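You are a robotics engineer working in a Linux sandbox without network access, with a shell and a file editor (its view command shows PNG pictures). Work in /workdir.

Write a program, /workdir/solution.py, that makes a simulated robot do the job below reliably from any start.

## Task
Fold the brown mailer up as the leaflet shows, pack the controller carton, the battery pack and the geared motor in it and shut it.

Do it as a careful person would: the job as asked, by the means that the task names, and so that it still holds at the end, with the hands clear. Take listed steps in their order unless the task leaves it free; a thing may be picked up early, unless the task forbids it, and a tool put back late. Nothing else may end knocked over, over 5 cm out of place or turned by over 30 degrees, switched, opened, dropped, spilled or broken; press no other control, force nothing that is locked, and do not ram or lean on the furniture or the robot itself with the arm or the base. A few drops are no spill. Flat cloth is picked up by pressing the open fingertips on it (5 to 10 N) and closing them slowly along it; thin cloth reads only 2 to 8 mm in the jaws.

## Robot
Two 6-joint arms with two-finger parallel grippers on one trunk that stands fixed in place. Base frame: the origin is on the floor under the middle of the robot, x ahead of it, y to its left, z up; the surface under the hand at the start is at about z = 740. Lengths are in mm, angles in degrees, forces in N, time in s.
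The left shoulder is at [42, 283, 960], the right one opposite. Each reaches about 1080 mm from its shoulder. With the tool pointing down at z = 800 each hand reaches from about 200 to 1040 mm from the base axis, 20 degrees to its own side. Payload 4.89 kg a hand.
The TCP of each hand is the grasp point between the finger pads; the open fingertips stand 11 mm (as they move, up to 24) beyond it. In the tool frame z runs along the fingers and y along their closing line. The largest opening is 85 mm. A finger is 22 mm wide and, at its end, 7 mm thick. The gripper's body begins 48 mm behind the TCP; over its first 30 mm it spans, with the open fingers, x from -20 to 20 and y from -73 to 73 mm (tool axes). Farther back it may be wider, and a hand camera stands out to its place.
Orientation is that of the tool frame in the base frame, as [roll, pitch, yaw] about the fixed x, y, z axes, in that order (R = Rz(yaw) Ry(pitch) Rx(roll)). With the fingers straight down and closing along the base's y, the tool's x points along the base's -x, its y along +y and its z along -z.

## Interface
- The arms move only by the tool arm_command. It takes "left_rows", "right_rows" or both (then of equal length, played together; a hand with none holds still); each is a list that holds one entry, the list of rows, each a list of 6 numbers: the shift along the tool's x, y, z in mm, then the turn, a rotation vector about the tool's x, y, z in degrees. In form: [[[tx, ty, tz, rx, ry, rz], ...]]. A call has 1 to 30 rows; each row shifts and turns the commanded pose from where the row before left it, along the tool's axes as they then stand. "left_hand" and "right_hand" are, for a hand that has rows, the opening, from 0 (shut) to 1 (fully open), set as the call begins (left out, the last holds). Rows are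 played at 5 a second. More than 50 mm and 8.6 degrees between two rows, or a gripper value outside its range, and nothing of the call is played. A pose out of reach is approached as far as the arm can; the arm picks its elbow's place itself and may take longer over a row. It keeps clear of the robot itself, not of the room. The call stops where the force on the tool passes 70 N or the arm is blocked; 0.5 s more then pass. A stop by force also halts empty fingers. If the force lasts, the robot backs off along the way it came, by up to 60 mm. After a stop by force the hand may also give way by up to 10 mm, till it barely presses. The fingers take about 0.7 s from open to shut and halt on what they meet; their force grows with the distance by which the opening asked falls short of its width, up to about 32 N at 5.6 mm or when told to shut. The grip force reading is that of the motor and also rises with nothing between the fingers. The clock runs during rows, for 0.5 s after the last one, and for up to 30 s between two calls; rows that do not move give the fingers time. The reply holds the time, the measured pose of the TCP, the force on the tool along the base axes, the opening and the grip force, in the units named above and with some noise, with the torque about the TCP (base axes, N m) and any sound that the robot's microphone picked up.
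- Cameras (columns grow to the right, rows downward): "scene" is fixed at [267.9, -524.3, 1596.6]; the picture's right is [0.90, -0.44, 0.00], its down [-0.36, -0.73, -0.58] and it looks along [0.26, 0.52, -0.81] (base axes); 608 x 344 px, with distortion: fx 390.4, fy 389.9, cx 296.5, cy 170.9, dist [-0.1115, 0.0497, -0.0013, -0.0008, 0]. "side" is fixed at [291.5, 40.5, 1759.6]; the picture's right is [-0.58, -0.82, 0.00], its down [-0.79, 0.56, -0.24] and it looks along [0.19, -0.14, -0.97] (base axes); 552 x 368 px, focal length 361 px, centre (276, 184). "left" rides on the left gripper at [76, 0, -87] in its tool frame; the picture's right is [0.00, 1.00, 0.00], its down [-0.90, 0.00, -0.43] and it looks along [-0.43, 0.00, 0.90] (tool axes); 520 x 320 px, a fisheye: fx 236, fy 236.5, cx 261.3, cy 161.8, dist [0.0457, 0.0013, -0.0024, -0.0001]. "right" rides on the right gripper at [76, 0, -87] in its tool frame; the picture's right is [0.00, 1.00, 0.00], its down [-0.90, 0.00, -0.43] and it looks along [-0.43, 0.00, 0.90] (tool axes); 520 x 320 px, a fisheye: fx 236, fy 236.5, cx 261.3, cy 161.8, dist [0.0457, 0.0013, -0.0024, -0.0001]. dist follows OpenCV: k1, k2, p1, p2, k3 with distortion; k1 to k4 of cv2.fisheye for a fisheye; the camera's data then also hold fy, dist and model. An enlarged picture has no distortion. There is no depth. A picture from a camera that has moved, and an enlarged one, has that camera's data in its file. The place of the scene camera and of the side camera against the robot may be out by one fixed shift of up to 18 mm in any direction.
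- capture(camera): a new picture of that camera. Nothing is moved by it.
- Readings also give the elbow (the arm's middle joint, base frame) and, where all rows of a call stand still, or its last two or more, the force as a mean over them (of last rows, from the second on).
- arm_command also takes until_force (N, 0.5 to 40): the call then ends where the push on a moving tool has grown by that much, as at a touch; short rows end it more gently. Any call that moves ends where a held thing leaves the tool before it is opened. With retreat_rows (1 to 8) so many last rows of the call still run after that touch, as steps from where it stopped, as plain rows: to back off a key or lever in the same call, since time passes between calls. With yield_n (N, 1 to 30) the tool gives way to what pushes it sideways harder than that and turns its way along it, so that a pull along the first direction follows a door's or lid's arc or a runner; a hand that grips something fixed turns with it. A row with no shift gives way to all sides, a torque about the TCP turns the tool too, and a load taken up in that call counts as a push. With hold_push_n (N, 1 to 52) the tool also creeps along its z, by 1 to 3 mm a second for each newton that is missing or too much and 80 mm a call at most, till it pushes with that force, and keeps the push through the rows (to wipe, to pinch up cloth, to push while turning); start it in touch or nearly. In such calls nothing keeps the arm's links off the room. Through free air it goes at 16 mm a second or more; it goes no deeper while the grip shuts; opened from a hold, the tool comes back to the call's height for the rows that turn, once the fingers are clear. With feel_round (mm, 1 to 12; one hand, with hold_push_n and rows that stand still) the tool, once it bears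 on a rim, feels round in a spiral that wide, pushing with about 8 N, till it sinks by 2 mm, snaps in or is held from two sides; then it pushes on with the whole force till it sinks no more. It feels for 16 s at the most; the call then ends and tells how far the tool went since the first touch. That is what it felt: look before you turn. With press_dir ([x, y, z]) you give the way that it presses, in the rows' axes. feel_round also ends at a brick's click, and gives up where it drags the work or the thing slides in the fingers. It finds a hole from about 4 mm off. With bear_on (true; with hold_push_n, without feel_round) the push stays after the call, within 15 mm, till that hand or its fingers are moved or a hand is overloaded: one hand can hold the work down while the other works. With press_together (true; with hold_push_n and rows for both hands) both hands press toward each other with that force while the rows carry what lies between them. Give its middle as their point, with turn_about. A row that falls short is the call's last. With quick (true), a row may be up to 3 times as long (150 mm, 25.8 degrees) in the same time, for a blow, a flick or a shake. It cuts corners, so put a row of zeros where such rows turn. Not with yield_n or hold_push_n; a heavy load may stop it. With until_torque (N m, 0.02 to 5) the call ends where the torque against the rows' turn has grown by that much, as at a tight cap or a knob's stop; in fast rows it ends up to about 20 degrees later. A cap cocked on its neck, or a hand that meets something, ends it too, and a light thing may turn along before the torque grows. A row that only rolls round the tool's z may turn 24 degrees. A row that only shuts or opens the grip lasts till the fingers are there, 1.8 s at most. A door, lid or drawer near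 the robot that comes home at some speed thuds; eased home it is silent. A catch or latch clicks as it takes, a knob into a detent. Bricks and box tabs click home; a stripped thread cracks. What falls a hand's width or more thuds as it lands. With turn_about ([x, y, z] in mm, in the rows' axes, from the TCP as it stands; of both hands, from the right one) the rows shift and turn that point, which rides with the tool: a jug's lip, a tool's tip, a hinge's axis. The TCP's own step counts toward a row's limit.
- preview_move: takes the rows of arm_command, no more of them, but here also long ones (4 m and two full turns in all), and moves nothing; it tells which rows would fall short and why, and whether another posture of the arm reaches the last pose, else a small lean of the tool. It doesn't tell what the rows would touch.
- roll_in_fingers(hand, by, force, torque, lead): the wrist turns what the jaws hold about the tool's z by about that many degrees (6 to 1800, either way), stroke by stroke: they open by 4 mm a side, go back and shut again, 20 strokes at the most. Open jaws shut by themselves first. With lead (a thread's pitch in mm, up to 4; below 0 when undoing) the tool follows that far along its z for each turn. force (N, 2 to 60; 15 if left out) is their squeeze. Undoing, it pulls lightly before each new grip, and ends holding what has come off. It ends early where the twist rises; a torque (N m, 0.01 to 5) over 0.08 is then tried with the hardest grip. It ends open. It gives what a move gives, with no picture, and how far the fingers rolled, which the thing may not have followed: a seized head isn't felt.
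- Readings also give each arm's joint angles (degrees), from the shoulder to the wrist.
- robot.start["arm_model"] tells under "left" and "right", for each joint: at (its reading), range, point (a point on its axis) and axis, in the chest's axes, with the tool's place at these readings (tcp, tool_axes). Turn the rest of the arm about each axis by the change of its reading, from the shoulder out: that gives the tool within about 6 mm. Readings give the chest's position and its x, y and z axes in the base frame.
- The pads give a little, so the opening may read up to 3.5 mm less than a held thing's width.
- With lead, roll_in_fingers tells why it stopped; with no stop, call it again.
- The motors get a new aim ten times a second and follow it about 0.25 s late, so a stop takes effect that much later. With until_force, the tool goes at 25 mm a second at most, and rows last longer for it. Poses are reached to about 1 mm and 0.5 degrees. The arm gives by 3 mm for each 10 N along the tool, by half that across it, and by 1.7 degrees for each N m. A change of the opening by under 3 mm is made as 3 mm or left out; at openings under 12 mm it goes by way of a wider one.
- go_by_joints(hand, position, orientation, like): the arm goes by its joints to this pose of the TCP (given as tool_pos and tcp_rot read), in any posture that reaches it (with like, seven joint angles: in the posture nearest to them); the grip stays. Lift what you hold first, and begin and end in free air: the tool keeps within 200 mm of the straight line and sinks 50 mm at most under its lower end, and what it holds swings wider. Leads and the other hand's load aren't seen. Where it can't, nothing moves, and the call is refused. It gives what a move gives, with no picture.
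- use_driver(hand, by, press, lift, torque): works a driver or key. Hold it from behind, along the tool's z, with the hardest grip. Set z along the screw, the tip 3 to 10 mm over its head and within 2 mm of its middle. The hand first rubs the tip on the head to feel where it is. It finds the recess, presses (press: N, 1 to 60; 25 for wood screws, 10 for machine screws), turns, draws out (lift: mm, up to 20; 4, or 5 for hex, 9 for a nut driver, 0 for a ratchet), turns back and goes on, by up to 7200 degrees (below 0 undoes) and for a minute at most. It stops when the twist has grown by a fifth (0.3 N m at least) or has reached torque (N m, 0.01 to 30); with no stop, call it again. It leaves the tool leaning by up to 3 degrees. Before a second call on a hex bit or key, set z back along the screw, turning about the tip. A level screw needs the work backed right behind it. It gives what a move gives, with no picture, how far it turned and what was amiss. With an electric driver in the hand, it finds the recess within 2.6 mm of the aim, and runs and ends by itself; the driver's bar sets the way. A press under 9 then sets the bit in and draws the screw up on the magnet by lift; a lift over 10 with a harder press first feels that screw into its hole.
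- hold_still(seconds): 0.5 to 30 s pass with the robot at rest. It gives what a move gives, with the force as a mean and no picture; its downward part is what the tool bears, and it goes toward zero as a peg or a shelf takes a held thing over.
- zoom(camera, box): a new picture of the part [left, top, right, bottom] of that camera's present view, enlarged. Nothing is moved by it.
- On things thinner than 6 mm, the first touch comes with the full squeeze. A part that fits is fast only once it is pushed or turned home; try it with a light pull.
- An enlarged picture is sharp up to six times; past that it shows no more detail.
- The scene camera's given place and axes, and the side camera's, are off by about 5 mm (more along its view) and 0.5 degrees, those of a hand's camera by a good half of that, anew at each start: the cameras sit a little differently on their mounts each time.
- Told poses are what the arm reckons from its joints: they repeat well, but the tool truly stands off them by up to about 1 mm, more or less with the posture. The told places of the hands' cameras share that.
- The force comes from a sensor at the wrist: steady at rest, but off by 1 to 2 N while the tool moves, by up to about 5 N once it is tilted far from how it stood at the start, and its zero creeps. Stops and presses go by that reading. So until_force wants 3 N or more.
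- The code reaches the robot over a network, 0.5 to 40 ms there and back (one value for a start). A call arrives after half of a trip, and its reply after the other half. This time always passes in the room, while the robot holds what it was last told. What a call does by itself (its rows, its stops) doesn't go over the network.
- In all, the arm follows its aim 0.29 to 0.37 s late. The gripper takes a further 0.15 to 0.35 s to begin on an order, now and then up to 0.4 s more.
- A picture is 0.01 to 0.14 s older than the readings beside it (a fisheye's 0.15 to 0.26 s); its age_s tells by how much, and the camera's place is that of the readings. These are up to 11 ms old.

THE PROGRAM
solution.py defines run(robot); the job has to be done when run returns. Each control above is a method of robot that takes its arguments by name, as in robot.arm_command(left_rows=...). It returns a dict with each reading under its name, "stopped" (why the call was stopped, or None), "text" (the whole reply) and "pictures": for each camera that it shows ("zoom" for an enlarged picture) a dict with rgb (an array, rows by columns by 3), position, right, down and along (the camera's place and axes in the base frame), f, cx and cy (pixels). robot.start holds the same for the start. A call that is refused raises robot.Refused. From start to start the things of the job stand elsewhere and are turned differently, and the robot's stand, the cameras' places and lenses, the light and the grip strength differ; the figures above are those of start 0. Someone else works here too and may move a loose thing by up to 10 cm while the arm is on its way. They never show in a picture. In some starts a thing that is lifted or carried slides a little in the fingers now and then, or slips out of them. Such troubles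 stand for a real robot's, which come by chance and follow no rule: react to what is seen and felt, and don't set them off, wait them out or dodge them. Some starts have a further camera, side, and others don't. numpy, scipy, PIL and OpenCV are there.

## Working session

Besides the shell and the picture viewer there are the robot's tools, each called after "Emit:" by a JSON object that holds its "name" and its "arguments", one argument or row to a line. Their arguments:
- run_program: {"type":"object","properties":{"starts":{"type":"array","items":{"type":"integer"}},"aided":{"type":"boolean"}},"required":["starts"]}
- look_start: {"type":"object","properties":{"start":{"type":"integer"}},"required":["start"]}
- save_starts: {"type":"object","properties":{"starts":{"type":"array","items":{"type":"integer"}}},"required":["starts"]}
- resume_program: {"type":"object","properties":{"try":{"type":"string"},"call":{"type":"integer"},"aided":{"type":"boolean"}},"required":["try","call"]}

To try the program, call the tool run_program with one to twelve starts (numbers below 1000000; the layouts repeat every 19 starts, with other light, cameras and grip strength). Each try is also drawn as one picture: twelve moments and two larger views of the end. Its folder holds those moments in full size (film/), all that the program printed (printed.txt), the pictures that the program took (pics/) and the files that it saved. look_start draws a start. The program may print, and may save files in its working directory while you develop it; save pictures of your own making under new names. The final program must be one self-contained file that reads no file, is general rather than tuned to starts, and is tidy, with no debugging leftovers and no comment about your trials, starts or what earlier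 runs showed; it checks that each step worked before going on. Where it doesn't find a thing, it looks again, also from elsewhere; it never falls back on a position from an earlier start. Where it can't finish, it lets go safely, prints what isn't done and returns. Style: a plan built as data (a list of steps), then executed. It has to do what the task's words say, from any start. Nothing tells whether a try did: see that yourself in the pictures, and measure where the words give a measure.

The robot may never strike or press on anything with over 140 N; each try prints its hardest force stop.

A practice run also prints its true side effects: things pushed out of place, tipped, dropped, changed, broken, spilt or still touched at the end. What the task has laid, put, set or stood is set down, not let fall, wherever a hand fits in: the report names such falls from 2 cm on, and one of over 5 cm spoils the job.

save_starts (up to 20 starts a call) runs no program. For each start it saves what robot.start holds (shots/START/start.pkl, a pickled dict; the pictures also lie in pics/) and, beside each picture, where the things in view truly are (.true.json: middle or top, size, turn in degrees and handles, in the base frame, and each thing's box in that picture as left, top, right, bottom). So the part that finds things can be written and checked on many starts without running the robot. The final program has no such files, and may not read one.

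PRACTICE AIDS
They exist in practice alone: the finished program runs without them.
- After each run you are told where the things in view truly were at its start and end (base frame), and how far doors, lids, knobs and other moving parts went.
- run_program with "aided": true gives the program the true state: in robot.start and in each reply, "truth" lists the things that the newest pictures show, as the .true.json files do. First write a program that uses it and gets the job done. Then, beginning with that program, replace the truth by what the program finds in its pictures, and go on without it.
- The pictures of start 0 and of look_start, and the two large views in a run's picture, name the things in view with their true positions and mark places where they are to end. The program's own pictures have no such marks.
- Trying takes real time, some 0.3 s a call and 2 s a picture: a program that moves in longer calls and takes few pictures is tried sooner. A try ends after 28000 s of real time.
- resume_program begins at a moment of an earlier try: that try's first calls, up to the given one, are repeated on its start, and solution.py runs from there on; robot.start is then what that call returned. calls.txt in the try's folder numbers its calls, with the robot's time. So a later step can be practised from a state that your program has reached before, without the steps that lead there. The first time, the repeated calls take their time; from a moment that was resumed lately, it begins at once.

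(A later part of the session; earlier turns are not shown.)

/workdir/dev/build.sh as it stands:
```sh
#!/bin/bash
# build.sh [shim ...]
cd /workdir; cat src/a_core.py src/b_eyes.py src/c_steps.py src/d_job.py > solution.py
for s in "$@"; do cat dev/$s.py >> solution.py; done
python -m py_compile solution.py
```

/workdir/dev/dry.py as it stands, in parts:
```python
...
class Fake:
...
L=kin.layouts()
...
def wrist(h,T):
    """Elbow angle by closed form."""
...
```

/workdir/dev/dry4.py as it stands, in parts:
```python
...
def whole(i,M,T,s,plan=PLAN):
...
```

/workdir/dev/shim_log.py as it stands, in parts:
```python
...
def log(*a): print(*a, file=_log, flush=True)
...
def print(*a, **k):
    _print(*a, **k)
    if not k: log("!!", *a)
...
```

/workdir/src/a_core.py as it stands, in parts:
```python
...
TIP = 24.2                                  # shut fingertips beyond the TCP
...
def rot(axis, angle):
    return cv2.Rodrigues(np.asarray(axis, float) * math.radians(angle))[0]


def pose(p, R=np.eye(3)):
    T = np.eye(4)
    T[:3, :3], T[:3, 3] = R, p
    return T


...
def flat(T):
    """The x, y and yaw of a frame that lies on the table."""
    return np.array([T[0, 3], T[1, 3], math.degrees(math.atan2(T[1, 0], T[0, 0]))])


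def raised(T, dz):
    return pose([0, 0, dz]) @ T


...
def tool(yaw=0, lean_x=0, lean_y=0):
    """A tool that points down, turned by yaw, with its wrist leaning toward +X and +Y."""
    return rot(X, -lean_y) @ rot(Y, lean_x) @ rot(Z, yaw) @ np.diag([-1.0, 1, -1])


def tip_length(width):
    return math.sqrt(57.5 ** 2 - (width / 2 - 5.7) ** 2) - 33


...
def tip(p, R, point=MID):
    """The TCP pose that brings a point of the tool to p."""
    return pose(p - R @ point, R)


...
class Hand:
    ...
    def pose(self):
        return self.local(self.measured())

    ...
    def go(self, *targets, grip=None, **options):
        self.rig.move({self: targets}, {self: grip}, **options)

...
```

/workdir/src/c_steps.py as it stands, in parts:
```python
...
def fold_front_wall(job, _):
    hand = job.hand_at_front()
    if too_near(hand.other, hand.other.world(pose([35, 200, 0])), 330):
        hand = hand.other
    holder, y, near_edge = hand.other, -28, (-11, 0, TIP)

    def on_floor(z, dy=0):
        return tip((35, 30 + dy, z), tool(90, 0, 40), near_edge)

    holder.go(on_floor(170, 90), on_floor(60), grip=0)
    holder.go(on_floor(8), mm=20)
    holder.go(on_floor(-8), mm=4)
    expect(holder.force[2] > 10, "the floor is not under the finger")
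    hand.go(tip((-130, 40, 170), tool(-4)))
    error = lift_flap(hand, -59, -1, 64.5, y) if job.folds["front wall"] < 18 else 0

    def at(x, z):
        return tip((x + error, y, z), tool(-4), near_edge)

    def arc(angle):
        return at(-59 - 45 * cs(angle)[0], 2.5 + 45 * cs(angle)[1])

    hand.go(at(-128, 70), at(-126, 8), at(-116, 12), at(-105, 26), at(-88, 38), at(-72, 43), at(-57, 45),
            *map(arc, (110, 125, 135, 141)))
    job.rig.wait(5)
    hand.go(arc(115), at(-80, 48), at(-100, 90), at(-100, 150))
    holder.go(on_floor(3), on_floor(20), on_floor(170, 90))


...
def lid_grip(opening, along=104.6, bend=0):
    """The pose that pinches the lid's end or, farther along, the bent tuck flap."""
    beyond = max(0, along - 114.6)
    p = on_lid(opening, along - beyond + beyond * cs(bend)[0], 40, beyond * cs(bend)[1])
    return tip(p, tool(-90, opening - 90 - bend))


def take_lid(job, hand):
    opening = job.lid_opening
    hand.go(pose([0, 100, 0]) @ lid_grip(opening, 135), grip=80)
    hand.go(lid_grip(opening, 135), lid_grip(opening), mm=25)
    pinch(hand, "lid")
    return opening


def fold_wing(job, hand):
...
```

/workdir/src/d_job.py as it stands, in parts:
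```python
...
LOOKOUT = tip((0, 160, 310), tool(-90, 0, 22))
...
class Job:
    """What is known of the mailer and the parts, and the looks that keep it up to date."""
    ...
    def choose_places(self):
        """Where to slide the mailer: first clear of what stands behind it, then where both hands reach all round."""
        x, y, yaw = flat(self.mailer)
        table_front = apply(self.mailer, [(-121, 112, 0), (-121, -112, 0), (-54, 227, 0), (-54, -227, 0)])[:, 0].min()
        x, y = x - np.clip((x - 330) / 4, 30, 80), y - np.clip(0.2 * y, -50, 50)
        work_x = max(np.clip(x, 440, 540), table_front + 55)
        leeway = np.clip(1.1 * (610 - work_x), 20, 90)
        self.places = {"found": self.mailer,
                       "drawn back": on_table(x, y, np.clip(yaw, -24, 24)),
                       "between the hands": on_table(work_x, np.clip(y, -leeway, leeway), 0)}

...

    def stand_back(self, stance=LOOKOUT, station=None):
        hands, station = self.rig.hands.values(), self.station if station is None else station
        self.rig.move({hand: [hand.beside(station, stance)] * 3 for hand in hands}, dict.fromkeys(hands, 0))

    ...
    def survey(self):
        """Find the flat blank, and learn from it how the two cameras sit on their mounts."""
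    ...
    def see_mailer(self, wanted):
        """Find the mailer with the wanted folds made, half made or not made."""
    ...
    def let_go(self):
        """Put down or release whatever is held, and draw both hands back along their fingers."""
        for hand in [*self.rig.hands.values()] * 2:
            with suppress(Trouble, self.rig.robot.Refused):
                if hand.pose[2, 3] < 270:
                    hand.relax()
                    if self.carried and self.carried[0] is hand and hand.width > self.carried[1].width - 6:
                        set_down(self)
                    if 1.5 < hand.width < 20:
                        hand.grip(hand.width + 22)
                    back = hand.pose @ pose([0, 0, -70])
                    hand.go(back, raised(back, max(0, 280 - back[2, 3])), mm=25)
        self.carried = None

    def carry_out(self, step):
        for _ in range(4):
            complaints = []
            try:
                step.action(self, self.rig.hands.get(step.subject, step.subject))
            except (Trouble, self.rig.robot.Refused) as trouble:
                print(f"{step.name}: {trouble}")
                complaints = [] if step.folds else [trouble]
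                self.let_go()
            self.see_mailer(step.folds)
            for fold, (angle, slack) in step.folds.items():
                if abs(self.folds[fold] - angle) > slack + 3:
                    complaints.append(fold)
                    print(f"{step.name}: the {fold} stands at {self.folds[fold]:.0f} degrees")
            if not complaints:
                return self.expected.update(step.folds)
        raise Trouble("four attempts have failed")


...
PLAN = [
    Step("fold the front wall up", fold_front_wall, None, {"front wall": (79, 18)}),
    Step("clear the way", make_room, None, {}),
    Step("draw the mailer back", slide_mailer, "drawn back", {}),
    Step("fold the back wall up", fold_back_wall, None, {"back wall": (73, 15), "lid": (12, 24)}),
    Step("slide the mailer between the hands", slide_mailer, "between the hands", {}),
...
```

```bash
cd /workdir && sed -i 's/return tip((35, 30 + dy, z), tool(90, 0, 40), near_edge)/return tip((35, 30 + dy, z), rot(Z, -18) @ tool(90, 0, 40), near_edge)/' src/c_steps.py && cd dev && cat > /tmp/t.py <<'E'
import sys; sys.path.insert(0,'/workdir/dev')
from dry4 import *
for i in L: whole(i,*L[i],PLAN[:1])
M,T,s=L[8]; j=Job(Fake(s)); j.state[:3]=flat(M); j.choose_places(); print([flat(p) for p in j.places.values()])
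for x in (540,520,500):
  for lid in (-28,-17):
    rb=Fake(s); j=Job(rb); j.state[:3]=x,30,0; j.rig.frame=j.mailer; j.state[4]=89; j.state[5]=lid; j.stand_back(); rb.log=[]
    fold_wing(j,j.rig.hands['left']); E=[wrist(h,T)[0] for h,T in rb.log]; print(x,lid,min(E),np.argmin(E),len(E))
E
python /tmp/t.py | tr '\n' ';'
```

```text
0 [381. -74.   0.];1 [333.  34.  20.];2 [572. -88.  15.];3 [387.  27.  12.];4 [ 507. -258.   43.] 0/l6:160;5 [405.  19. -32.];6 [403. -55.  16.];7 [402. -89. -13.];8 [682.  34.  16.];9 [ 445. -110.  -25.];10 [399. 136. -15.];11 [424.  11. -23.];12 [ 373. -113.  -24.];13 [378. -56.  21.];14 [481.  49. -36.];15 [401. -99.   2.];16 [326.   4.  11.];17 [360.  31. -18.];18 [385.  22.  -6.];[array([682.,  34.,  16.]), array([602. ,  27.2,  16. ]), array([589.8,  22.2,   0. ])];540 -28 34.195136928817 8 72;540 -17 56.273039040774364 8 72;520 -28 41.48868917289903 8 72;520 -17 60.90292520953481 8 72;500 -28 47.672329817195475 8 72;500 -17 65.18745028667419 8 72;
```

```bash
cd /workdir/dev && cat > /tmp/t.py <<'E'
import sys; sys.path.insert(0,'/workdir/dev')
from dry4 import *
M,T,s=L[8]
for lid in (-28,-24):
    rb=Fake(s); j=Job(rb); j.state[:3]=590,22,0; j.rig.frame=j.mailer; j.state[4]=89; j.state[5]=lid; j.stand_back(); rb.log=[]
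    fold_wing(j,j.rig.hands['left']); print(lid,[(h[0],round(wrist(h,T)[0])) for h,T in rb.log[:22]])
E
python /tmp/t.py; grep -A5 "== fold the left wing" ../runs/059_start27/log.txt | cut -c1-150;  grep -B1 "== fold the left wing" ../runs/059_start27/log.txt | cut -c1-150
```

```text
-28 [('r', 86), ('r', 77), ('r', 66), ('r', 52), ('r', 34), ('r', 29), ('r', 24), ('r', 15), ('r', -3), ('r', 15), ('r', 24), ('r', 24), ('r', 24), ('r', 24), ('r', 24), ('r', 24), ('r', 44), ('r', 58), ('r', 69), ('r', 80), ('r', 80), ('l', 96)]
-24 [('r', 87), ('r', 79), ('r', 69), ('r', 58), ('r', 44), ('r', 40), ('r', 36), ('r', 31), ('r', 25), ('r', 31), ('r', 35), ('r', 35), ('r', 35), ('r', 35), ('r', 35), ('r', 35), ('r', 50), ('r', 61), ('r', 71), ('r', 80), ('r', 80), ('l', 96)]
== fold the left wing in
472 take_lid:617 R(132,139,194) w80.0 | 
474 take_lid:618 R(116,40,167) w80.0 | 
476 take_lid:619 R(111,40,157) w2.8 | 
478 fold_wing:634 R(58,40,171) e1,-0,3 F1,-0,6 w2.8 | bw=91 l=-0
482 fold_wing:635 L(91,119,144) w0.0 r(58,40,170) e1,0,3 F-0,0,7 w3.2 | 
   seen [591.  19.  -1.] bw=89 fw=89 lbe=90 lfe=90 liw=88 low=90 lwt=92 l=-28 rbe=90 rfe=90 riw=86 row=90 rwt=94
== fold the left wing in
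```

```bash
cd /workdir && python - <<'E'
s=open('src/c_steps.py').read()
s=s.replace('''lid_grip(opening, 135), grip=80)
    hand.go(lid_grip(opening, 135), lid_grip(opening), mm=25)''','''lid_grip(opening, 120), grip=80)
    hand.go(lid_grip(opening, 120), lid_grip(opening), mm=25)''')
open('src/c_steps.py','w').write(s)
E
dev/build.sh shim_log shim_eyes
cat > dev/rep.sh <<'E'
#!/bin/bash
# rep.sh run [pattern]: brief report
for d in /workdir/runs/$1*; do echo "## $(basename $d)"; awk '/^==/{n++; printf "\n%d", n; next} /^!!/{printf " %s", substr($0,1,130); next} /seen/{sub(/.*ERR/,""); gsub(/ +/," "); printf "%s", substr($0,1,70); next} /part /{sub(/ *part [a-z]+ /," "); gsub(/ +/," "); printf "%s;", $0}' $d/log.txt | tr '\n' '|'; echo; done
E
chmod +x dev/rep.sh
```

```text
(no output)
```

Emit:
{"name": "run_program", "arguments": {
  "starts": [23,35],
  "aided": true
}}

```text
start 23: the program ran to its end; ended at 227 s after 145 calls; force stops 0; side effects: kit mailer flap is still touched; kit mailer does not stay where it was left; picture: runs/061_start23/film.png
truly, at the start (base frame, mm): brown mailer middle [507.0, -258.0, 741.0], turned -47.0 degrees; controller carton middle [551.0, -496.0, 749.0], turned 153.0 degrees; brown mailer inside top [510.0, -255.0, 743.0], turned -47.0 degrees; battery pack middle [558.0, 174.0, 749.0], turned 162.0 degrees; geared motor middle [470.0, 61.0, 749.0], turned 29.0 degrees; brown mailer right front ear middle [520.0, -404.0, 741.0], turned to -0.0 degrees (shut 90.0, open 0.0); brown mailer right wall top middle [617.0, -376.0, 741.0], turned to 0.0 degrees (shut 90.0, open 0.0); brown mailer right inner wall middle [641.0, -402.0, 741.0], turned to 0.0 degrees (shut 90.0, open 0.0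); brown mailer right outer wall middle [592.0, -350.0, 741.0], turned to -0.0 degrees (shut 90.0, open 0.0); brown mailer front wall middle [440.0, -319.0, 741.0], turned to 0.0 degrees (shut 90.0, open 0.0); brown mailer left lid wing middle [568.0, -56.0, 741.0], turned to 0.0 degrees (shut 90.0, open 0.0); brown mailer left back ear middle [494.0, -111.0, 741.0], turned to 0.0 degrees (shut 90.0, open 0.0); brown mailer tuck flap middle [703.0, -76.0, 741.0], turned to -0.0 degrees (shut 90.0, open 0.0); brown mailer lid middle [640.0, -134.0, 741.0], turned to -0.0 degrees (shut 90.0, open 0.0); brown mailer right back ear middle [652.0, -282.0, 741.0], turned to 0.0 degrees (shut 90.0, open 0.0); brown mailer left front ear middle [362.0, -233.0, 741.0], turned to -0.0 degrees (shut 90.0, open 0.0)
truly, at the end (base frame, mm): brown mailer middle [413.0, -20.0, 806.0], turned -89.0 degrees; controller carton middle [538.0, -530.0, 749.0], turned 180.0 degrees; brown mailer inside top [416.0, -20.0, 808.0], turned -89.0 degrees; battery pack middle [543.0, 197.0, 749.0], turned 180.0 degrees; geared motor middle [422.0, 213.0, 749.0], turned -4.0 degrees; brown mailer tuck flap middle [464.0, 40.0, 1025.0], turned to -0.0 degrees (shut 90.0, open 0.0); brown mailer lid middle [470.0, 18.0, 942.0], turned to 8.4 degrees (shut 90.0, open 0.0); brown mailer left lid wing middle [467.0, 120.0, 915.0], turned to 0.2 degrees (shut 90.0, open 0.0); brown mailer right lid wing middle [472.0, -85.0, 970.0], turned to 0.1 degrees (shut 90.0, open 0.0); brown mailer right inner wall middle [416.0, -211.0, 858.0], turned to 0.0 degrees (shut 90.0, open 0.0); brown mailer back wall middle [471.0, -6.0, 856.0], turned to 66.3 degrees (shut 90.0, open 0.0); brown mailer right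 back ear middle [473.0, -118.0, 884.0], turned to 0.1 degrees (shut 90.0, open 0.0); brown mailer right wall top middle [416.0, -177.0, 848.0], turned to 1.1 degrees (shut 90.0, open 0.0); brown mailer left back ear middle [469.0, 106.0, 824.0], turned to -0.1 degrees (shut 90.0, open 0.0); brown mailer right outer wall middle [415.0, -142.0, 838.0], turned to -0.1 degrees (shut 90.0, open 0.0); brown mailer right front ear middle [343.0, -132.0, 844.0], turned to -0.7 degrees (shut 90.0, open 0.0)
truly, parts that move: brown mailer right front ear turns from 90 (shut) to 0 (open) degrees: -0 at the start, -7.3 to -0 on the way, -0.7 at the end; brown mailer right wall top turns from 90 (shut) to 0 (open) degrees: 0 at the start, -0.1 to 1.4 on the way, 1.1 at the end; brown mailer right inner wall turns from 90 (shut) to 0 (open) degrees: 0 at the start, 0 to 0 on the way, 0 at the end; brown mailer right outer wall turns from 90 (shut) to 0 (open) degrees: -0 at the start, -0.1 to 0.1 on the way, -0.1 at the end; brown mailer front wall turns from 90 (shut) to 0 (open) degrees: 0 at the start, 0 to 138.4 on the way, 79.3 at the end; brown mailer left lid wing turns from 90 (shut) to 0 (open) degrees: 0 at the start, 0 to 0.2 on the way, 0.2 at the end; brown mailer left back ear turns from 90 (shut) to 0 (open) degrees: 0 at the start, -0.1 to 0.5 on the way, -0.1 at the end; brown mailer tuck flap turns from 90 (shut) to 0 (open) degrees: -0 at the start, -28.1 to 89.5 on the way, -0 at the end
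fold the back wall up: a pose is out of reach
Stopped: the mailer is not to be made out. Not done: fold the back wall up, slide the mailer between the hands, fold the right ears in, fold the left ears in, crease the left side, lock the left side wall, lock the right side wall, pack the controller carton, pack the battery pack, pack the geared motor, fold the left wing in, fold the right wing in, fold the tuck flap, shut the lid.

start 35: the program ran to its end; ended at 744 s after 424 calls; force stops 3, the hardest at 70 N; side effects: none; picture: runs/061_start35/film.png
truly, at the start (base frame, mm): brown mailer middle [326.0, 4.0, 741.0], turned -79.0 degrees; controller carton middle [531.0, -316.0, 749.0], turned 46.0 degrees; brown mailer inside top [330.0, 5.0, 743.0], turned -79.0 degrees; battery pack middle [575.0, 194.0, 749.0], turned -70.0 degrees; geared motor middle [594.0, 318.0, 749.0], turned 18.0 degrees; leaflet middle [785.0, -73.0, 873.0], turned -93.0 degrees; brown mailer right lid wing middle [525.0, -66.0, 741.0], turned to 0.0 degrees (shut 90.0, open 0.0); brown mailer left lid wing middle [485.0, 143.0, 741.0], turned to 0.0 degrees (shut 90.0, open 0.0); brown mailer right back ear middle [437.0, -93.0, 741.0], turned to 0.0 degrees (shut 90.0, open 0.0); brown mailer tuck flap middle [589.0, 55.0, 741.0], turned to -0.0 degrees (shut 90.0, open 0.0); brown mailer right inner wall middle [363.0, -189.0, 741.0], turned to 0.0 degrees (shut 90.0, open 0.0); brown mailer right wall top middle [357.0, -155.0, 741.0], turned to 0.0 degrees (shut 90.0, open 0.0); brown mailer right outer wall middle [350.0, -120.0, 741.0], turned to -0.0 degrees (shut 90.0, open 0.0); brown mailer lid middle [504.0, 38.0, 741.0], turned to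 -0.0 degrees (shut 90.0, open 0.0); brown mailer left back ear middle [393.0, 135.0, 741.0], turned to 0.0 degrees (shut 90.0, open 0.0); brown mailer back wall middle [416.0, 21.0, 741.0], turned to -0.0 degrees (shut 90.0, open 0.0)
truly, at the end (base frame, mm): brown mailer middle [442.0, -1.0, 741.0], turned -91.0 degrees; controller carton middle [445.0, -49.0, 752.0], turned -3.0 degrees; brown mailer inside top [446.0, -1.0, 743.0], turned -91.0 degrees; battery pack middle [448.0, 53.0, 752.0], turned 0.0 degrees; geared motor middle [445.0, 6.0, 752.0], turned -1.0 degrees; brown mailer left wall top middle [444.0, 90.0, 806.0], turned to 92.2 degrees (shut 90.0, open 0.0); brown mailer right wall top middle [440.0, -91.0, 806.0], turned to 92.9 degrees (shut 90.0, open 0.0); brown mailer left lid wing middle [445.0, 82.0, 780.0], turned to 89.1 degrees (shut 90.0, open 0.0); brown mailer right lid wing middle [441.0, -83.0, 780.0], turned to 89.1 degrees (shut 90.0, open 0.0); brown mailer left outer wall middle [444.0, 93.0, 774.0], turned to 89.6 degrees (shut 90.0, open 0.0); brown mailer right outer wall middle [440.0, -94.0, 774.0], turned to 89.6 degrees (shut 90.0, open 0.0); brown mailer left inner wall middle [444.0, 86.0, 774.0], turned to 87.2 degrees (shut 90.0, open 0.0); brown mailer right inner wall middle [440.0, -87.0, 774.0], turned to 86.5 degrees (shut 90.0, open 0.0); brown mailer left front ear middle [411.0, 90.0, 773.0], turned to 89.5 degrees (shut 90.0, open 0.0); brown mailer right front ear middle [407.0, -90.0, 773.0], turned to 89.5 degrees (shut 90.0, open 0.0); brown mailer left back ear middle [476.0, 89.0, 772.0], turned to 89.5 degrees (shut 90.0, open 0.0)
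truly, parts that move: brown mailer right lid wing turns from 90 (shut) to 0 (open) degrees: 0 at the start, 0 to 151.7 on the way, 89.1 at the end; brown mailer left lid wing turns from 90 (shut) to 0 (open) degrees: 0 at the start, -0.1 to 153.9 on the way, 89.1 at the end; brown mailer right back ear turns from 90 (shut) to 0 (open) degrees: 0 at the start, -2.4 to 149.4 on the way, 90 at the end; brown mailer tuck flap turns from 90 (shut) to 0 (open) degrees: -0 at the start, -31.8 to 111.3 on the way, 88.4 at the end; brown mailer right inner wall turns from 90 (shut) to 0 (open) degrees: 0 at the start, 0 to 108.6 on the way, 86.5 at the end; brown mailer right wall top turns from 90 (shut) to 0 (open) degrees: 0 at the start, -0.1 to 99.6 on the way, 92.9 at the end; brown mailer right outer wall turns from 90 (shut) to 0 (open) degrees: -0 at the start, -0.2 to 90.4 on the way, 89.6 at the end; brown mailer lid turns from 90 (shut) to 0 (open) degrees: -0 at the start, -54.2 to 91.2 on the way, 91.2 at the end
fold the front wall up: stopped in row 2 (left hand): the force on the tool passed its limit at 70 N (the readings are from after the stop); the commanded pose is now the measured one
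fold the front wall up: the front wall stands at 1 degrees
fold the front wall up: stopped in row 3 (left hand): the force on the tool passed its limit at 70 N (the readings are from after the stop); the commanded pose is now the measured one
fold the front wall up: the front wall stands at 5 degrees
fold the front wall up: stopped in row 2 (left hand): the force on the tool passed its limit at 70 N (the readings are from after the stop); the commanded pose is now the measured one
fold the front wall up: the front wall stands at 7 degrees
The mailer is packed and shut.
```

```bash
cd /workdir && dev/rep.sh 061; grep -A34 "== fold the front" runs/061_start35/log.txt | cut -c1-170; grep -A40 "== fold the back" runs/061_start23/log.txt | tail -28| cut -c1-330
```

```text
## 061_start23
 [-0.2 -0.3 -0.2] [-0.2 1.8 0.6 0.2 -0.1 0.2 0.8 2.2 -1.6 0. 0.2 0.1] |1 [-0.8 -0.3 -0.5] |2 carton [-131. -208.9 -69. ] ERR [ 3.8 -0.6 0.4] 749.0 0; pack [326.9 283.8 -60.9] ERR [ 0.9 0.6 -0.4] 749.0 0; motor [187.3 259. -12.7] ERR [ 2.8 -0.7 0.7] 749.0 0; [-0.9 -0.4 -0.5] |3 [-0.6 -0.4 -0. ] |4 !! fold the back wall up: a pose is out of reach !! Stopped: the mailer is not to be made out. Not done: fold the back wall up, slide the mailer between the hands, fold the right 
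## 061_start35
 [-0.7 0.1 -0.2] [-2.4 1.5 1.1 0.2 -0.1 0.4 2.4 -0.5 -1.7 -0.1 0.1 0.1|1 !! fold the front wall up: stopped in row 2 (left hand): the force on the tool passed its limit at 70 N (the readings are from aft [-1.4 0.6 0. ]  !! fold the front wall up: the front wall stands at 1 degrees !! fold the front wall up: stopped in row 3 (left hand): the force on the tool passed its limit at 70 N (the readings are from aft [-0.9 0.8 -0.5]  !! fold the front wall up: the front wall stands at 5 degrees !! fold the front wall up: stopped in row 2 (left hand): the force on the tool passed its limit at 70 N (the readings are from aft [-0.8 0.4 -0.2]  !! fold the front wall up: the front wall stands at 7 degrees [-0.6 0.6 -0.2] |2 pack [273.6 137.8 -82.2] ERR [-1.3 0.3 -0.3] 749.0 0; [-0.6 0.5 -0.2] |3 [-1.3 0.6 -0.6] |4 [-0.7 0.3 -0.4] |5 [-1.5 -0.7 -0.1] |6 [-0.8 -0.6 -0.3] |7 [-0.9 -0.5 -0.4] lbe=5 rbe=5|8 [-1.1 -0.6 0.3] |9 [-0.7 -0.3 -0.1] |10 [-0.5 0. -0.3] |11 carton [ 100.6 -312.5 46.3] ERR [ 0.2 -1.2 -1. ] 749.0 0; carton [ 7.8 -49.6 1.3] ERR [ 2.3 -1.6 3. ] 752.0 0; [-0.5 -0.1 -0.3] |12 pack [ 13.8 293.7 1.3] ERR [-0.3 1.2 1. ] 749.0 0; pack [ 7.8 55. 1.3] ERR [1.5 0.8 0. ] 752.0 0; [-0.5 0. -0.3] |13 motor [148.4 324.1 18. ] ERR [ 0.3 0.6 -1.3] 749.0 0; motor [6.4 7.6 1.3] ERR [2. 0.5 1. ] 752.0 0; [-0.4 -0. -0.3] |14 [-0.7 -0.7 -0.6] |15 [-0.7 -0.4 -0.3] |16 [-1.2 -0.3 0.3] |17 [-1. 0.3 -0.5]  !! The mailer is packed and shut.
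== fold the front wall up
20 fold_front_wall:520 L(32,22,67) w0.0 | 
21 fold_front_wall:521 L(32,22,15) w0.0 | 
22 fold_front_wall:522 L(32,22,9) e-0,1,10 F-4,1,32 w0.0 | 
25 fold_front_wall:524 l(32,22,9) e-0,1,10 F-4,0,32 w0.0 R(-130,41,170) w0.0 | 
27 lift_flap:491 l(32,22,9) e-0,1,10 F-4,0,32 w0.0 R(-141,-27,71) w0.0 | 
28 lift_flap:492 l(32,22,9) e-0,1,10 F-4,1,32 w0.0 R(-140,-27,7) w0.0 | 
29 lift_flap:493 l(32,22,9) e-0,1,10 F-4,1,32 w0.0 R(-139,-27,-0) w0.0 | 
30 lift_flap:496 l(32,22,9) e-0,1,10 F-3,1,31 w0.0 R(-134,-27,0) e-2,0,1 F-5,-0,1 w0.0 | 
32 lift_flap:496 R(-133,-28,0) e-3,-0,1 w0.0 |  @4,-1,0 t0 stopped in row 2 (left hand): the force on the tool passed its limit at 70 N (the readings
!! fold the front wall up: stopped in row 2 (left hand): the force on the tool passed its limit at 70 N (the readings are from after the stop); the commanded pose is now 
32 let_go:1103 L(33,23,10) w0.0 |  @4,-1,0 t0
35 let_go:1109 L(46,65,260) w0.0 |  @4,-1,0 t0
36 let_go:1103 R(-134,-26,0) w0.0 |  @4,-1,0 t0
39 let_go:1109 R(-132,-25,256) w0.0 |  @4,-1,0 t0
45 stand_back:1025 L(133,137,309) w0.0 R(72,178,310) w0.0 |  @4,-1,0 t0
   seen [327.6   4.3  11. ] rfe=-2 ERR [-1.4  0.6  0. ] 
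!! fold the front wall up: the front wall stands at 1 degrees
53 fold_front_wall:520 L(30,22,67) e-2,-0,-0 w0.0 | 
54 fold_front_wall:521 L(31,22,15) e-2,-0,-1 w0.0 | 
56 fold_front_wall:522 L(31,21,9) e-1,-0,10 F-4,2,34 w0.0 | 
58 fold_front_wall:524 l(31,21,9) e-1,-0,10 F-4,2,34 w0.0 R(-131,41,170) w0.0 | 
60 lift_flap:491 l(31,21,9) e-1,-0,10 F-4,1,34 w0.0 R(-142,-26,71) w0.0 | 
61 lift_flap:492 l(31,21,9) e-1,-0,10 F-4,1,35 w0.0 R(-142,-27,7) w0.0 | 
62 lift_flap:493 l(31,21,9) e-1,-0,10 F-3,2,34 w0.0 R(-139,-26,-0) w0.0 | 
64 lift_flap:496 l(31,21,9) e-1,-0,10 F-3,1,34 w0.0 R(-134,-26,-0) e-2,1,1 w0.0 | 
65 lift_flap:496 l(31,21,9) e-1,-0,10 F-3,1,34 w0.0 R(-134,-26,0) e-5,1,1 F-13,1,6 w0.0 | 
66 lift_flap:503 R(-129,-25,23) e-31,2,-29 w0.0 | fw=3 @4,-1,1 t0 stopped in row 3 (left hand): the force on the tool passed its limit at 70 N (the readings
!! fold the front wall up: stopped in row 3 (left hand): the force on the tool passed its limit at 70 N (the readings are from after the stop); the commanded pose is now 
67 let_go:1103 L(32,22,10) F-1,1,4 w0.0 |  @4,-1,1 t0
70 let_go:1109 L(47,66,261) w0.0 |  @4,-1,1 t0
70 let_go:1103 R(-129,-25,23) w0.0 |  @4,-1,1 t0
73 let_go:1109 R(-125,-26,256) w0.0 |  @4,-1,1 t0
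79 stand_back:1025 L(132,138,309) w0.0 R(71,177,309) w0.0 |  @4,-1,1 t0
   seen [330.9   4.5  11.5] fw=5 rfe=-3 ERR [-0.9  0.8 -0.5] 
176 lift_flap:503 L(279,-30,51) e4,1,5 F9,2,6 w0.0 r(-61,31,8) e-2,1,9 F-8,-1,31 w2.9 | tf=58 @-3,-0,0 t0
177 lift_flap:505 L(311,-31,63) w0.0 r(-61,31,8) e-2,1,9 F-8,-1,31 w2.9 | tf=25 @-3,-0,0 t0
180 fold_back_wall:560 L(266,-30,65) w0.0 r(-61,31,8) e-2,1,9 F-7,-0,30 w2.9 |  @-2,-1,0 t0
182 fold_back_wall:561 L(266,-30,8) e-0,0,2 w63.7 r(-61,31,8) e-2,1,9 F-7,-1,30 w2.9 |  @-2,0,0 t0
183 fold_back_wall:562 L(233,-30,26) e3,0,4 F7,0,4 w65.2 r(-61,31,8) e-2,1,9 F-7,-1,30 w2.9 | tf=62 @-2,0,0 t0
184 fold_back_wall:563 L(240,-30,11) e1,0,3 F4,1,2 w31.0 r(-61,31,8) e-2,1,9 F-7,-0,30 w2.9 | tf=71 @-2,0,0 t0
186 fold_back_wall:564 L(237,-30,7) e-1,0,3 F-3,2,4 w2.9 r(-61,31,8) e-2,1,9 F-7,-0,31 w2.9 | tf=89 @-2,0,0 t0
187 fold_back_wall:565 L(237,-30,7) e-1,-0,3 w2.9 r(-61,31,8) e-2,1,9 F-6,0,30 w2.9 |  @-2,0,0 t0
188 leave_front_wall:479 R(-60,31,8) w2.9 | 
191 leave_front_wall:480 R(-64,48,96) w36.0 | fw=80
194 fold_back_wall:567 R(-17,137,14) e-2,0,-0 w50.0 | 
195 fold_back_wall:568 R(-16,137,8) e-1,-0,10 F-3,-5,33 w51.8 | 
198 fold_back_wall:569 L(11,-30,177) e1,1,4 F1,-2,4 w3.2 r(-16,137,8) e-1,-0,10 F-2,-4,31 w51.8 | bw=91 l=22 tf=-24
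200 fold_back_wall:570 L(-69,-30,131) e31,-0,40 F-2,-2,3 w2.9 r(-16,137,8) e-1,-0,10 F-2,-4,31 w51.8 | bw=120 tf=-28 left hand out of reach, approached as far as the arm can: row 4 (row 4: the arm would meet the other arm; short by 19.0 mm and 5.0 degrees)
!! fold the back wall up: a pose is out of reach
201 let_go:1103 L(-69,-30,131) F-2,-2,4 w2.9 r(-16,137,8) e-1,-0,10 F-2,-4,32 w51.8 | 
203 let_go:1107 L(-69,-31,132) w25.2 r(-16,137,8) e-1,-0,10 F-3,-4,31 w51.8 | l=17 tf=-4
204 let_go:1109 L(-70,-30,133) e29,-0,-125 w25.2 r(-16,137,9) e-1,-0,10 F-3,-4,31 w52.6 |  left hand out of reach, approached as far as the arm can: row 1 (row 1: the arm would meet the other arm; short by 20.0 mm and 0.0 degrees)
205 let_go:1103 R(-16,137,9) F1,1,4 w50.0 | 
206 let_go:1109 R(-17,168,52) e-1,-10,-210 w50.0 |  stopped in row 3 (right hand): the held thing left the tool; the commanded pose is now the
208 let_go:1109 L(-70,-30,133) w25.2 R(-16,178,262) w50.0 | 
209 let_go:1103 L(-70,-30,133) w25.2 | 
211 let_go:1109 L(-100,-30,259) w24.8 | bw=81 l=12 @-11,0,0 t34
214 stand_back:1025 L(110,247,310) w2.9 R(-21,45,310) w0.0 | bw=66 fw=62 l=9 tf=2 @22,196,-23 t22
218 stand_back:1025 L(110,247,309) w2.9 R(-21,45,310) w0.0 |  @23,195,-23 t22
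222 stand_back:1025 L(74,264,360) w2.9 R(-56,30,360) w0.0 | bw=59 fw=48 tf=-3 @9,200,-23 t34
226 stand_back:1025 L(110,247,310) w2.9 R(-20,46,309) w0.0 | bw=66 fw=59 tf=-0 @33,193,-23 t24
!! Stopped: the mailer is not to be made out. Not done: fold the back wall up, slide the mailer between the hands, fold the right ears in, fold the left ears in, crease the left side, lock the left side wall, lock the right side wall, pack the controller carton, pack the battery pack, pack the geared motor, fold the left wing in
```

```bash
cd /workdir && python - <<'E'
s=open('src/d_job.py').read()
s=s.replace('''        x, y = x - np.clip((x - 330) / 4, 30, 80), y - np.clip(0.2 * y, -50, 50)
''','''        x, y = x - np.clip((x - 330) / 4, 30, 80), np.clip(0.8 * y, -110, 110)
''').replace("np.clip(yaw, -24, 24)","np.clip(yaw, -18, 18)")
s=s.replace('''    def stand_back(self, stance=LOOKOUT, station=None):''','''    def stand_back(self, stance=LOOKOUT, station=None, grip=0):''').replace("dict.fromkeys(hands, 0))","dict.fromkeys(hands, grip))")
s=s.replace('''                    back = hand.pose @ pose([0, 0, -70])
                    hand.go(back, raised(back, max(0, 280 - back[2, 3])), mm=25)
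        self.carried = None
''','''                    back = hand.pose @ pose([0, 0, -70])
                    hand.go(back, mm=25)
                    hand.go(back, back, raised(back, max(0, 280 - back[2, 3])), grip=85, mm=25)
        self.carried = None
        with suppress(Trouble, self.rig.robot.Refused):
            self.stand_back(grip=85)
''')
open('src/d_job.py','w').write(s)
E
cat > dev/x.py <<'E'

def run(robot):
    job = Job(robot); job.survey(); hand, holder = job.rig.hands["right"], job.rig.hands["left"]
    V = {"rot": (rot(Z, -18) @ tool(90, 0, 40), (-11, 0, TIP), 0), "plain": (tool(90, 0, 40), (-11, 0, TIP), 0),
         "under": (tool(-90, 0, 35), (11, 0, tip_length(20)), 20), "under0": (tool(-90, 0, 35), (11, 0, TIP), 0)}
    for name, (R, pt, w) in list(V.items()) * 2:
        on_floor = lambda z, dy=0: tip((35, 30 + dy, z), R, pt)
        at = lambda r, z: tip((-59 - r, -28, z), tool(-4, 2), (-11, 0, TIP)); n = 0
        try:
            holder.go(on_floor(170, 90), on_floor(60), grip=w); holder.go(on_floor(8), mm=20); holder.go(on_floor(-8), mm=4)
            hand.go(at(71, 170), at(71, 70), at(71, 6))
            for k in range(4):
                hand.go(at(69, -1), mm=4); hand.go(at(56, -1), mm=2); n += 1
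                print(name, "hand", hand.force, "holder", holder.force)
            hand.go(at(70, -1), at(70, 100)); holder.go(on_floor(3), on_floor(20), on_floor(170, 90))
        except Trouble as t: print(name, n, str(t)[:80]); job.let_go()
        job.see_mailer({})
E
dev/build.sh shim_log shim_eyes x
```

```text
(no output)
```

Emit:
{"name": "run_program", "arguments": {
  "starts": [35],
  "aided": true
}}

```text
start 35: the program ran to its end; ended at 287 s after 159 calls; force stops 1, the hardest at 70 N; side effects: none; picture: runs/062_start35/film.png
truly, at the start (base frame, mm): brown mailer middle [326.0, 4.0, 741.0], turned -79.0 degrees; controller carton middle [531.0, -316.0, 749.0], turned 46.0 degrees; brown mailer inside top [330.0, 5.0, 743.0], turned -79.0 degrees; battery pack middle [575.0, 194.0, 749.0], turned -70.0 degrees; geared motor middle [594.0, 318.0, 749.0], turned 18.0 degrees; leaflet middle [785.0, -73.0, 873.0], turned -93.0 degrees; brown mailer right lid wing middle [525.0, -66.0, 741.0], turned to 0.0 degrees (shut 90.0, open 0.0); brown mailer left lid wing middle [485.0, 143.0, 741.0], turned to 0.0 degrees (shut 90.0, open 0.0); brown mailer right back ear middle [437.0, -93.0, 741.0], turned to 0.0 degrees (shut 90.0, open 0.0); brown mailer tuck flap middle [589.0, 55.0, 741.0], turned to -0.0 degrees (shut 90.0, open 0.0); brown mailer right inner wall middle [363.0, -189.0, 741.0], turned to 0.0 degrees (shut 90.0, open 0.0); brown mailer right wall top middle [357.0, -155.0, 741.0], turned to 0.0 degrees (shut 90.0, open 0.0); brown mailer right outer wall middle [350.0, -120.0, 741.0], turned to -0.0 degrees (shut 90.0, open 0.0); brown mailer lid middle [504.0, 38.0, 741.0], turned to -0.0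 degrees (shut 90.0, open 0.0); brown mailer left back ear middle [393.0, 135.0, 741.0], turned to 0.0 degrees (shut 90.0, open 0.0); brown mailer back wall middle [416.0, 21.0, 741.0], turned to -0.0 degrees (shut 90.0, open 0.0)
truly, at the end (base frame, mm): brown mailer middle [358.0, 8.0, 742.0], turned -78.0 degrees; controller carton middle [531.0, -316.0, 749.0], turned 46.0 degrees; brown mailer inside top [362.0, 9.0, 743.0], turned -78.0 degrees; battery pack middle [575.0, 194.0, 749.0], turned -70.0 degrees; geared motor middle [594.0, 318.0, 749.0], turned 18.0 degrees; brown mailer left back ear middle [422.0, 140.0, 742.0], turned to 1.3 degrees (shut 90.0, open 0.0); brown mailer right inner wall middle [398.0, -185.0, 742.0], turned to 0.0 degrees (shut 90.0, open 0.0); brown mailer right wall top middle [391.0, -151.0, 742.0], turned to -0.1 degrees (shut 90.0, open 0.0); brown mailer right outer wall middle [383.0, -116.0, 742.0], turned to 0.0 degrees (shut 90.0, open 0.0); brown mailer right back ear middle [470.0, -88.0, 742.0], turned to 0.3 degrees (shut 90.0, open 0.0); brown mailer left lid wing middle [514.0, 149.0, 742.0], turned to 0.2 degrees (shut 90.0, open 0.0); brown mailer left wall top middle [325.0, 166.0, 742.0], turned to -0.3 degrees (shut 90.0, open 0.0); brown mailer left outer wall middle [332.0, 131.0, 742.0], turned to 0.5 degrees (shut 90.0, open 0.0); brown mailer left inner wall middle [318.0, 201.0, 742.0], turned to -0.3 degrees (shut 90.0, open 0.0); brown mailer right front ear middle [293.0, -124.0, 742.0], turned to 0.3 degrees (shut 90.0, open 0.0); brown mailer back wall middle [448.0, 26.0, 742.0], turned to 0.0 degrees (shut 90.0, open 0.0)
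truly, parts that move: brown mailer right lid wing turns from 90 (shut) to 0 (open) degrees: 0 at the start, 0 to 0.2 on the way, 0.2 at the end; brown mailer left lid wing turns from 90 (shut) to 0 (open) degrees: 0 at the start, 0 to 0.2 on the way, 0.2 at the end; brown mailer right back ear turns from 90 (shut) to 0 (open) degrees: 0 at the start, 0 to 0.4 on the way, 0.3 at the end; brown mailer tuck flap turns from 90 (shut) to 0 (open) degrees: -0 at the start, -0 to -0 on the way, -0 at the end; brown mailer right inner wall turns from 90 (shut) to 0 (open) degrees: 0 at the start, -0.1 to 0 on the way, 0 at the end; brown mailer right wall top turns from 90 (shut) to 0 (open) degrees: 0 at the start, -0.1 to 0 on the way, -0.1 at the end; brown mailer right outer wall turns from 90 (shut) to 0 (open) degrees: -0 at the start, -0 to 0.4 on the way, 0 at the end; brown mailer lid turns from 90 (shut) to 0 (open) degrees: -0 at the start, -0.3 to -0 on the way, -0.1 at the end
rot 0 stopped in row 7 (left hand): the force on the tool passed its limit at 70 N (th
plain hand [-18.8   0.8   8.3] holder [ 2.5  1.  31.1]
plain hand [-18.5  -1.9   7.5] holder [ 2.6  1.1 31.8]
plain hand [-19.1   0.    7.8] holder [ 2.7  1.6 31.5]
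plain hand [-19.4  -0.7   4.4] holder [ 4.   1.3 32. ]
under hand [-15.3   1.7   4.9] holder [ 3.2  5.  26.8]
under hand [-14.2  -1.6   2.9] holder [ 3.5  4.2 26.9]
under hand [-15.8   1.1   3.8] holder [ 3.9  3.9 27.3]
under hand [-16.7   0.1   4.7] holder [ 5.   3.4 26.6]
under0 hand [-16.6   0.2   5.4] holder [ 2.9  1.8 27.2]
under0 hand [-15.5   0.4   4.5] holder [ 3.2  2.1 26.6]
under0 hand [-16.2   0.4   3.6] holder [ 4.   1.4 26.8]
under0 hand [-16.   -2.2   4.3] holder [ 4.6  1.  26.5]
rot hand [-16.3   2.6   4.5] holder [ 3.2  3.4 28.4]
rot hand [-16.9   0.5   3.9] holder [ 4.   4.3 29. ]
rot hand [-16.4   0.2   4.9] holder [ 5.4  4.7 28.8]
rot hand [-16.   -1.5   3.9] holder [ 5.3  4.2 28.5]
plain hand [-17.7  -0.1   7.9] holder [ 2.3  1.6 28.3]
plain hand [-17.1  -0.4   4.4] holder [ 3.1  1.4 28.1]
plain hand [-15.6   0.2   4.5] holder [ 3.9  1.9 28.2]
plain hand [-15.2  -1.    3.5] holder [ 4.8  2.2 27.5]
under hand [-16.    0.4   3.6] holder [ 4.9  0.8 23.5]
under hand [-16.1   0.7   4.4] holder [ 4.9  0.7 23.4]
under hand [-16.2   1.    3.6] holder [ 5.4  0.7 23.2]
under hand [-14.4   0.3   4. ] holder [ 6.3 -0.  23. ]
under0 hand [-16.4   0.5   4. ] holder [ 3.   1.5 25.8]
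under0 hand [-15.1  -1.6   3. ] holder [ 3.3  1.6 25.9]
under0 hand [-16.7  -0.2   4.1] holder [ 4.7  0.8 25.5]
under0 hand [-16.7   0.4   4.6] holder [ 5.1  1.3 26.1]
```

```bash
cd /workdir && python - <<'E'
s=open('src/c_steps.py').read()
s=s.replace("return tip((35, 30 + dy, z), rot(Z, -18) @ tool(90, 0, 40), near_edge)","return tip((35, 30 + 9 * job.attempt + dy, z), tool(-90, 0, 35), (11, 0, TIP))")
s=s.replace("holder, y, near_edge = hand.other, -28, (-11, 0, TIP)","holder, y = hand.other, -28").replace("tool(-4), near_edge)","tool(-4), (-11, 0, TIP))")
s=s.replace("holder.go(on_floor(-8), mm=4)","holder.go(on_floor(-9), mm=4)")
open('src/c_steps.py','w').write(s)
s=open('src/d_job.py').read()
s=s.replace("        for _ in range(4):\n            complaints","        for self.attempt in range(4):\n            complaints").replace("        self.carried = None\n\n    @property\n    def mailer","        self.carried = None\n        self.attempt = 0\n\n    @property\n    def mailer")
open('src/d_job.py','w').write(s)
E
dev/build.sh shim_log shim_eyes; cd dev; (python dry4.py 0 1 2 3 4 5 6 7 8 9 > /tmp/a.txt 2>&1 & python dry4.py 10 11 12 13 14 15 16 17 18 > /tmp/b.txt 2>&1; wait); cat /tmp/a.txt /tmp/b.txt | tr '\n' ';'
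```

```text
0 [381. -74.   0.];1 [333.  34.  20.];2 [572. -88.  15.];3 [387.  27.  12.];4 [ 507. -258.   43.];5 [405.  19. -32.];6 [403. -55.  16.];7 [402. -89. -13.];8 [682.  34.  16.];9 [ 445. -110.  -25.];10 [399. 136. -15.];11 [424.  11. -23.];12 [ 373. -113.  -24.];13 [378. -56.  21.];14 [481.  49. -36.];15 [401. -99.   2.];16 [326.   4.  11.];17 [360.  31. -18.];18 [385.  22.  -6.];
```

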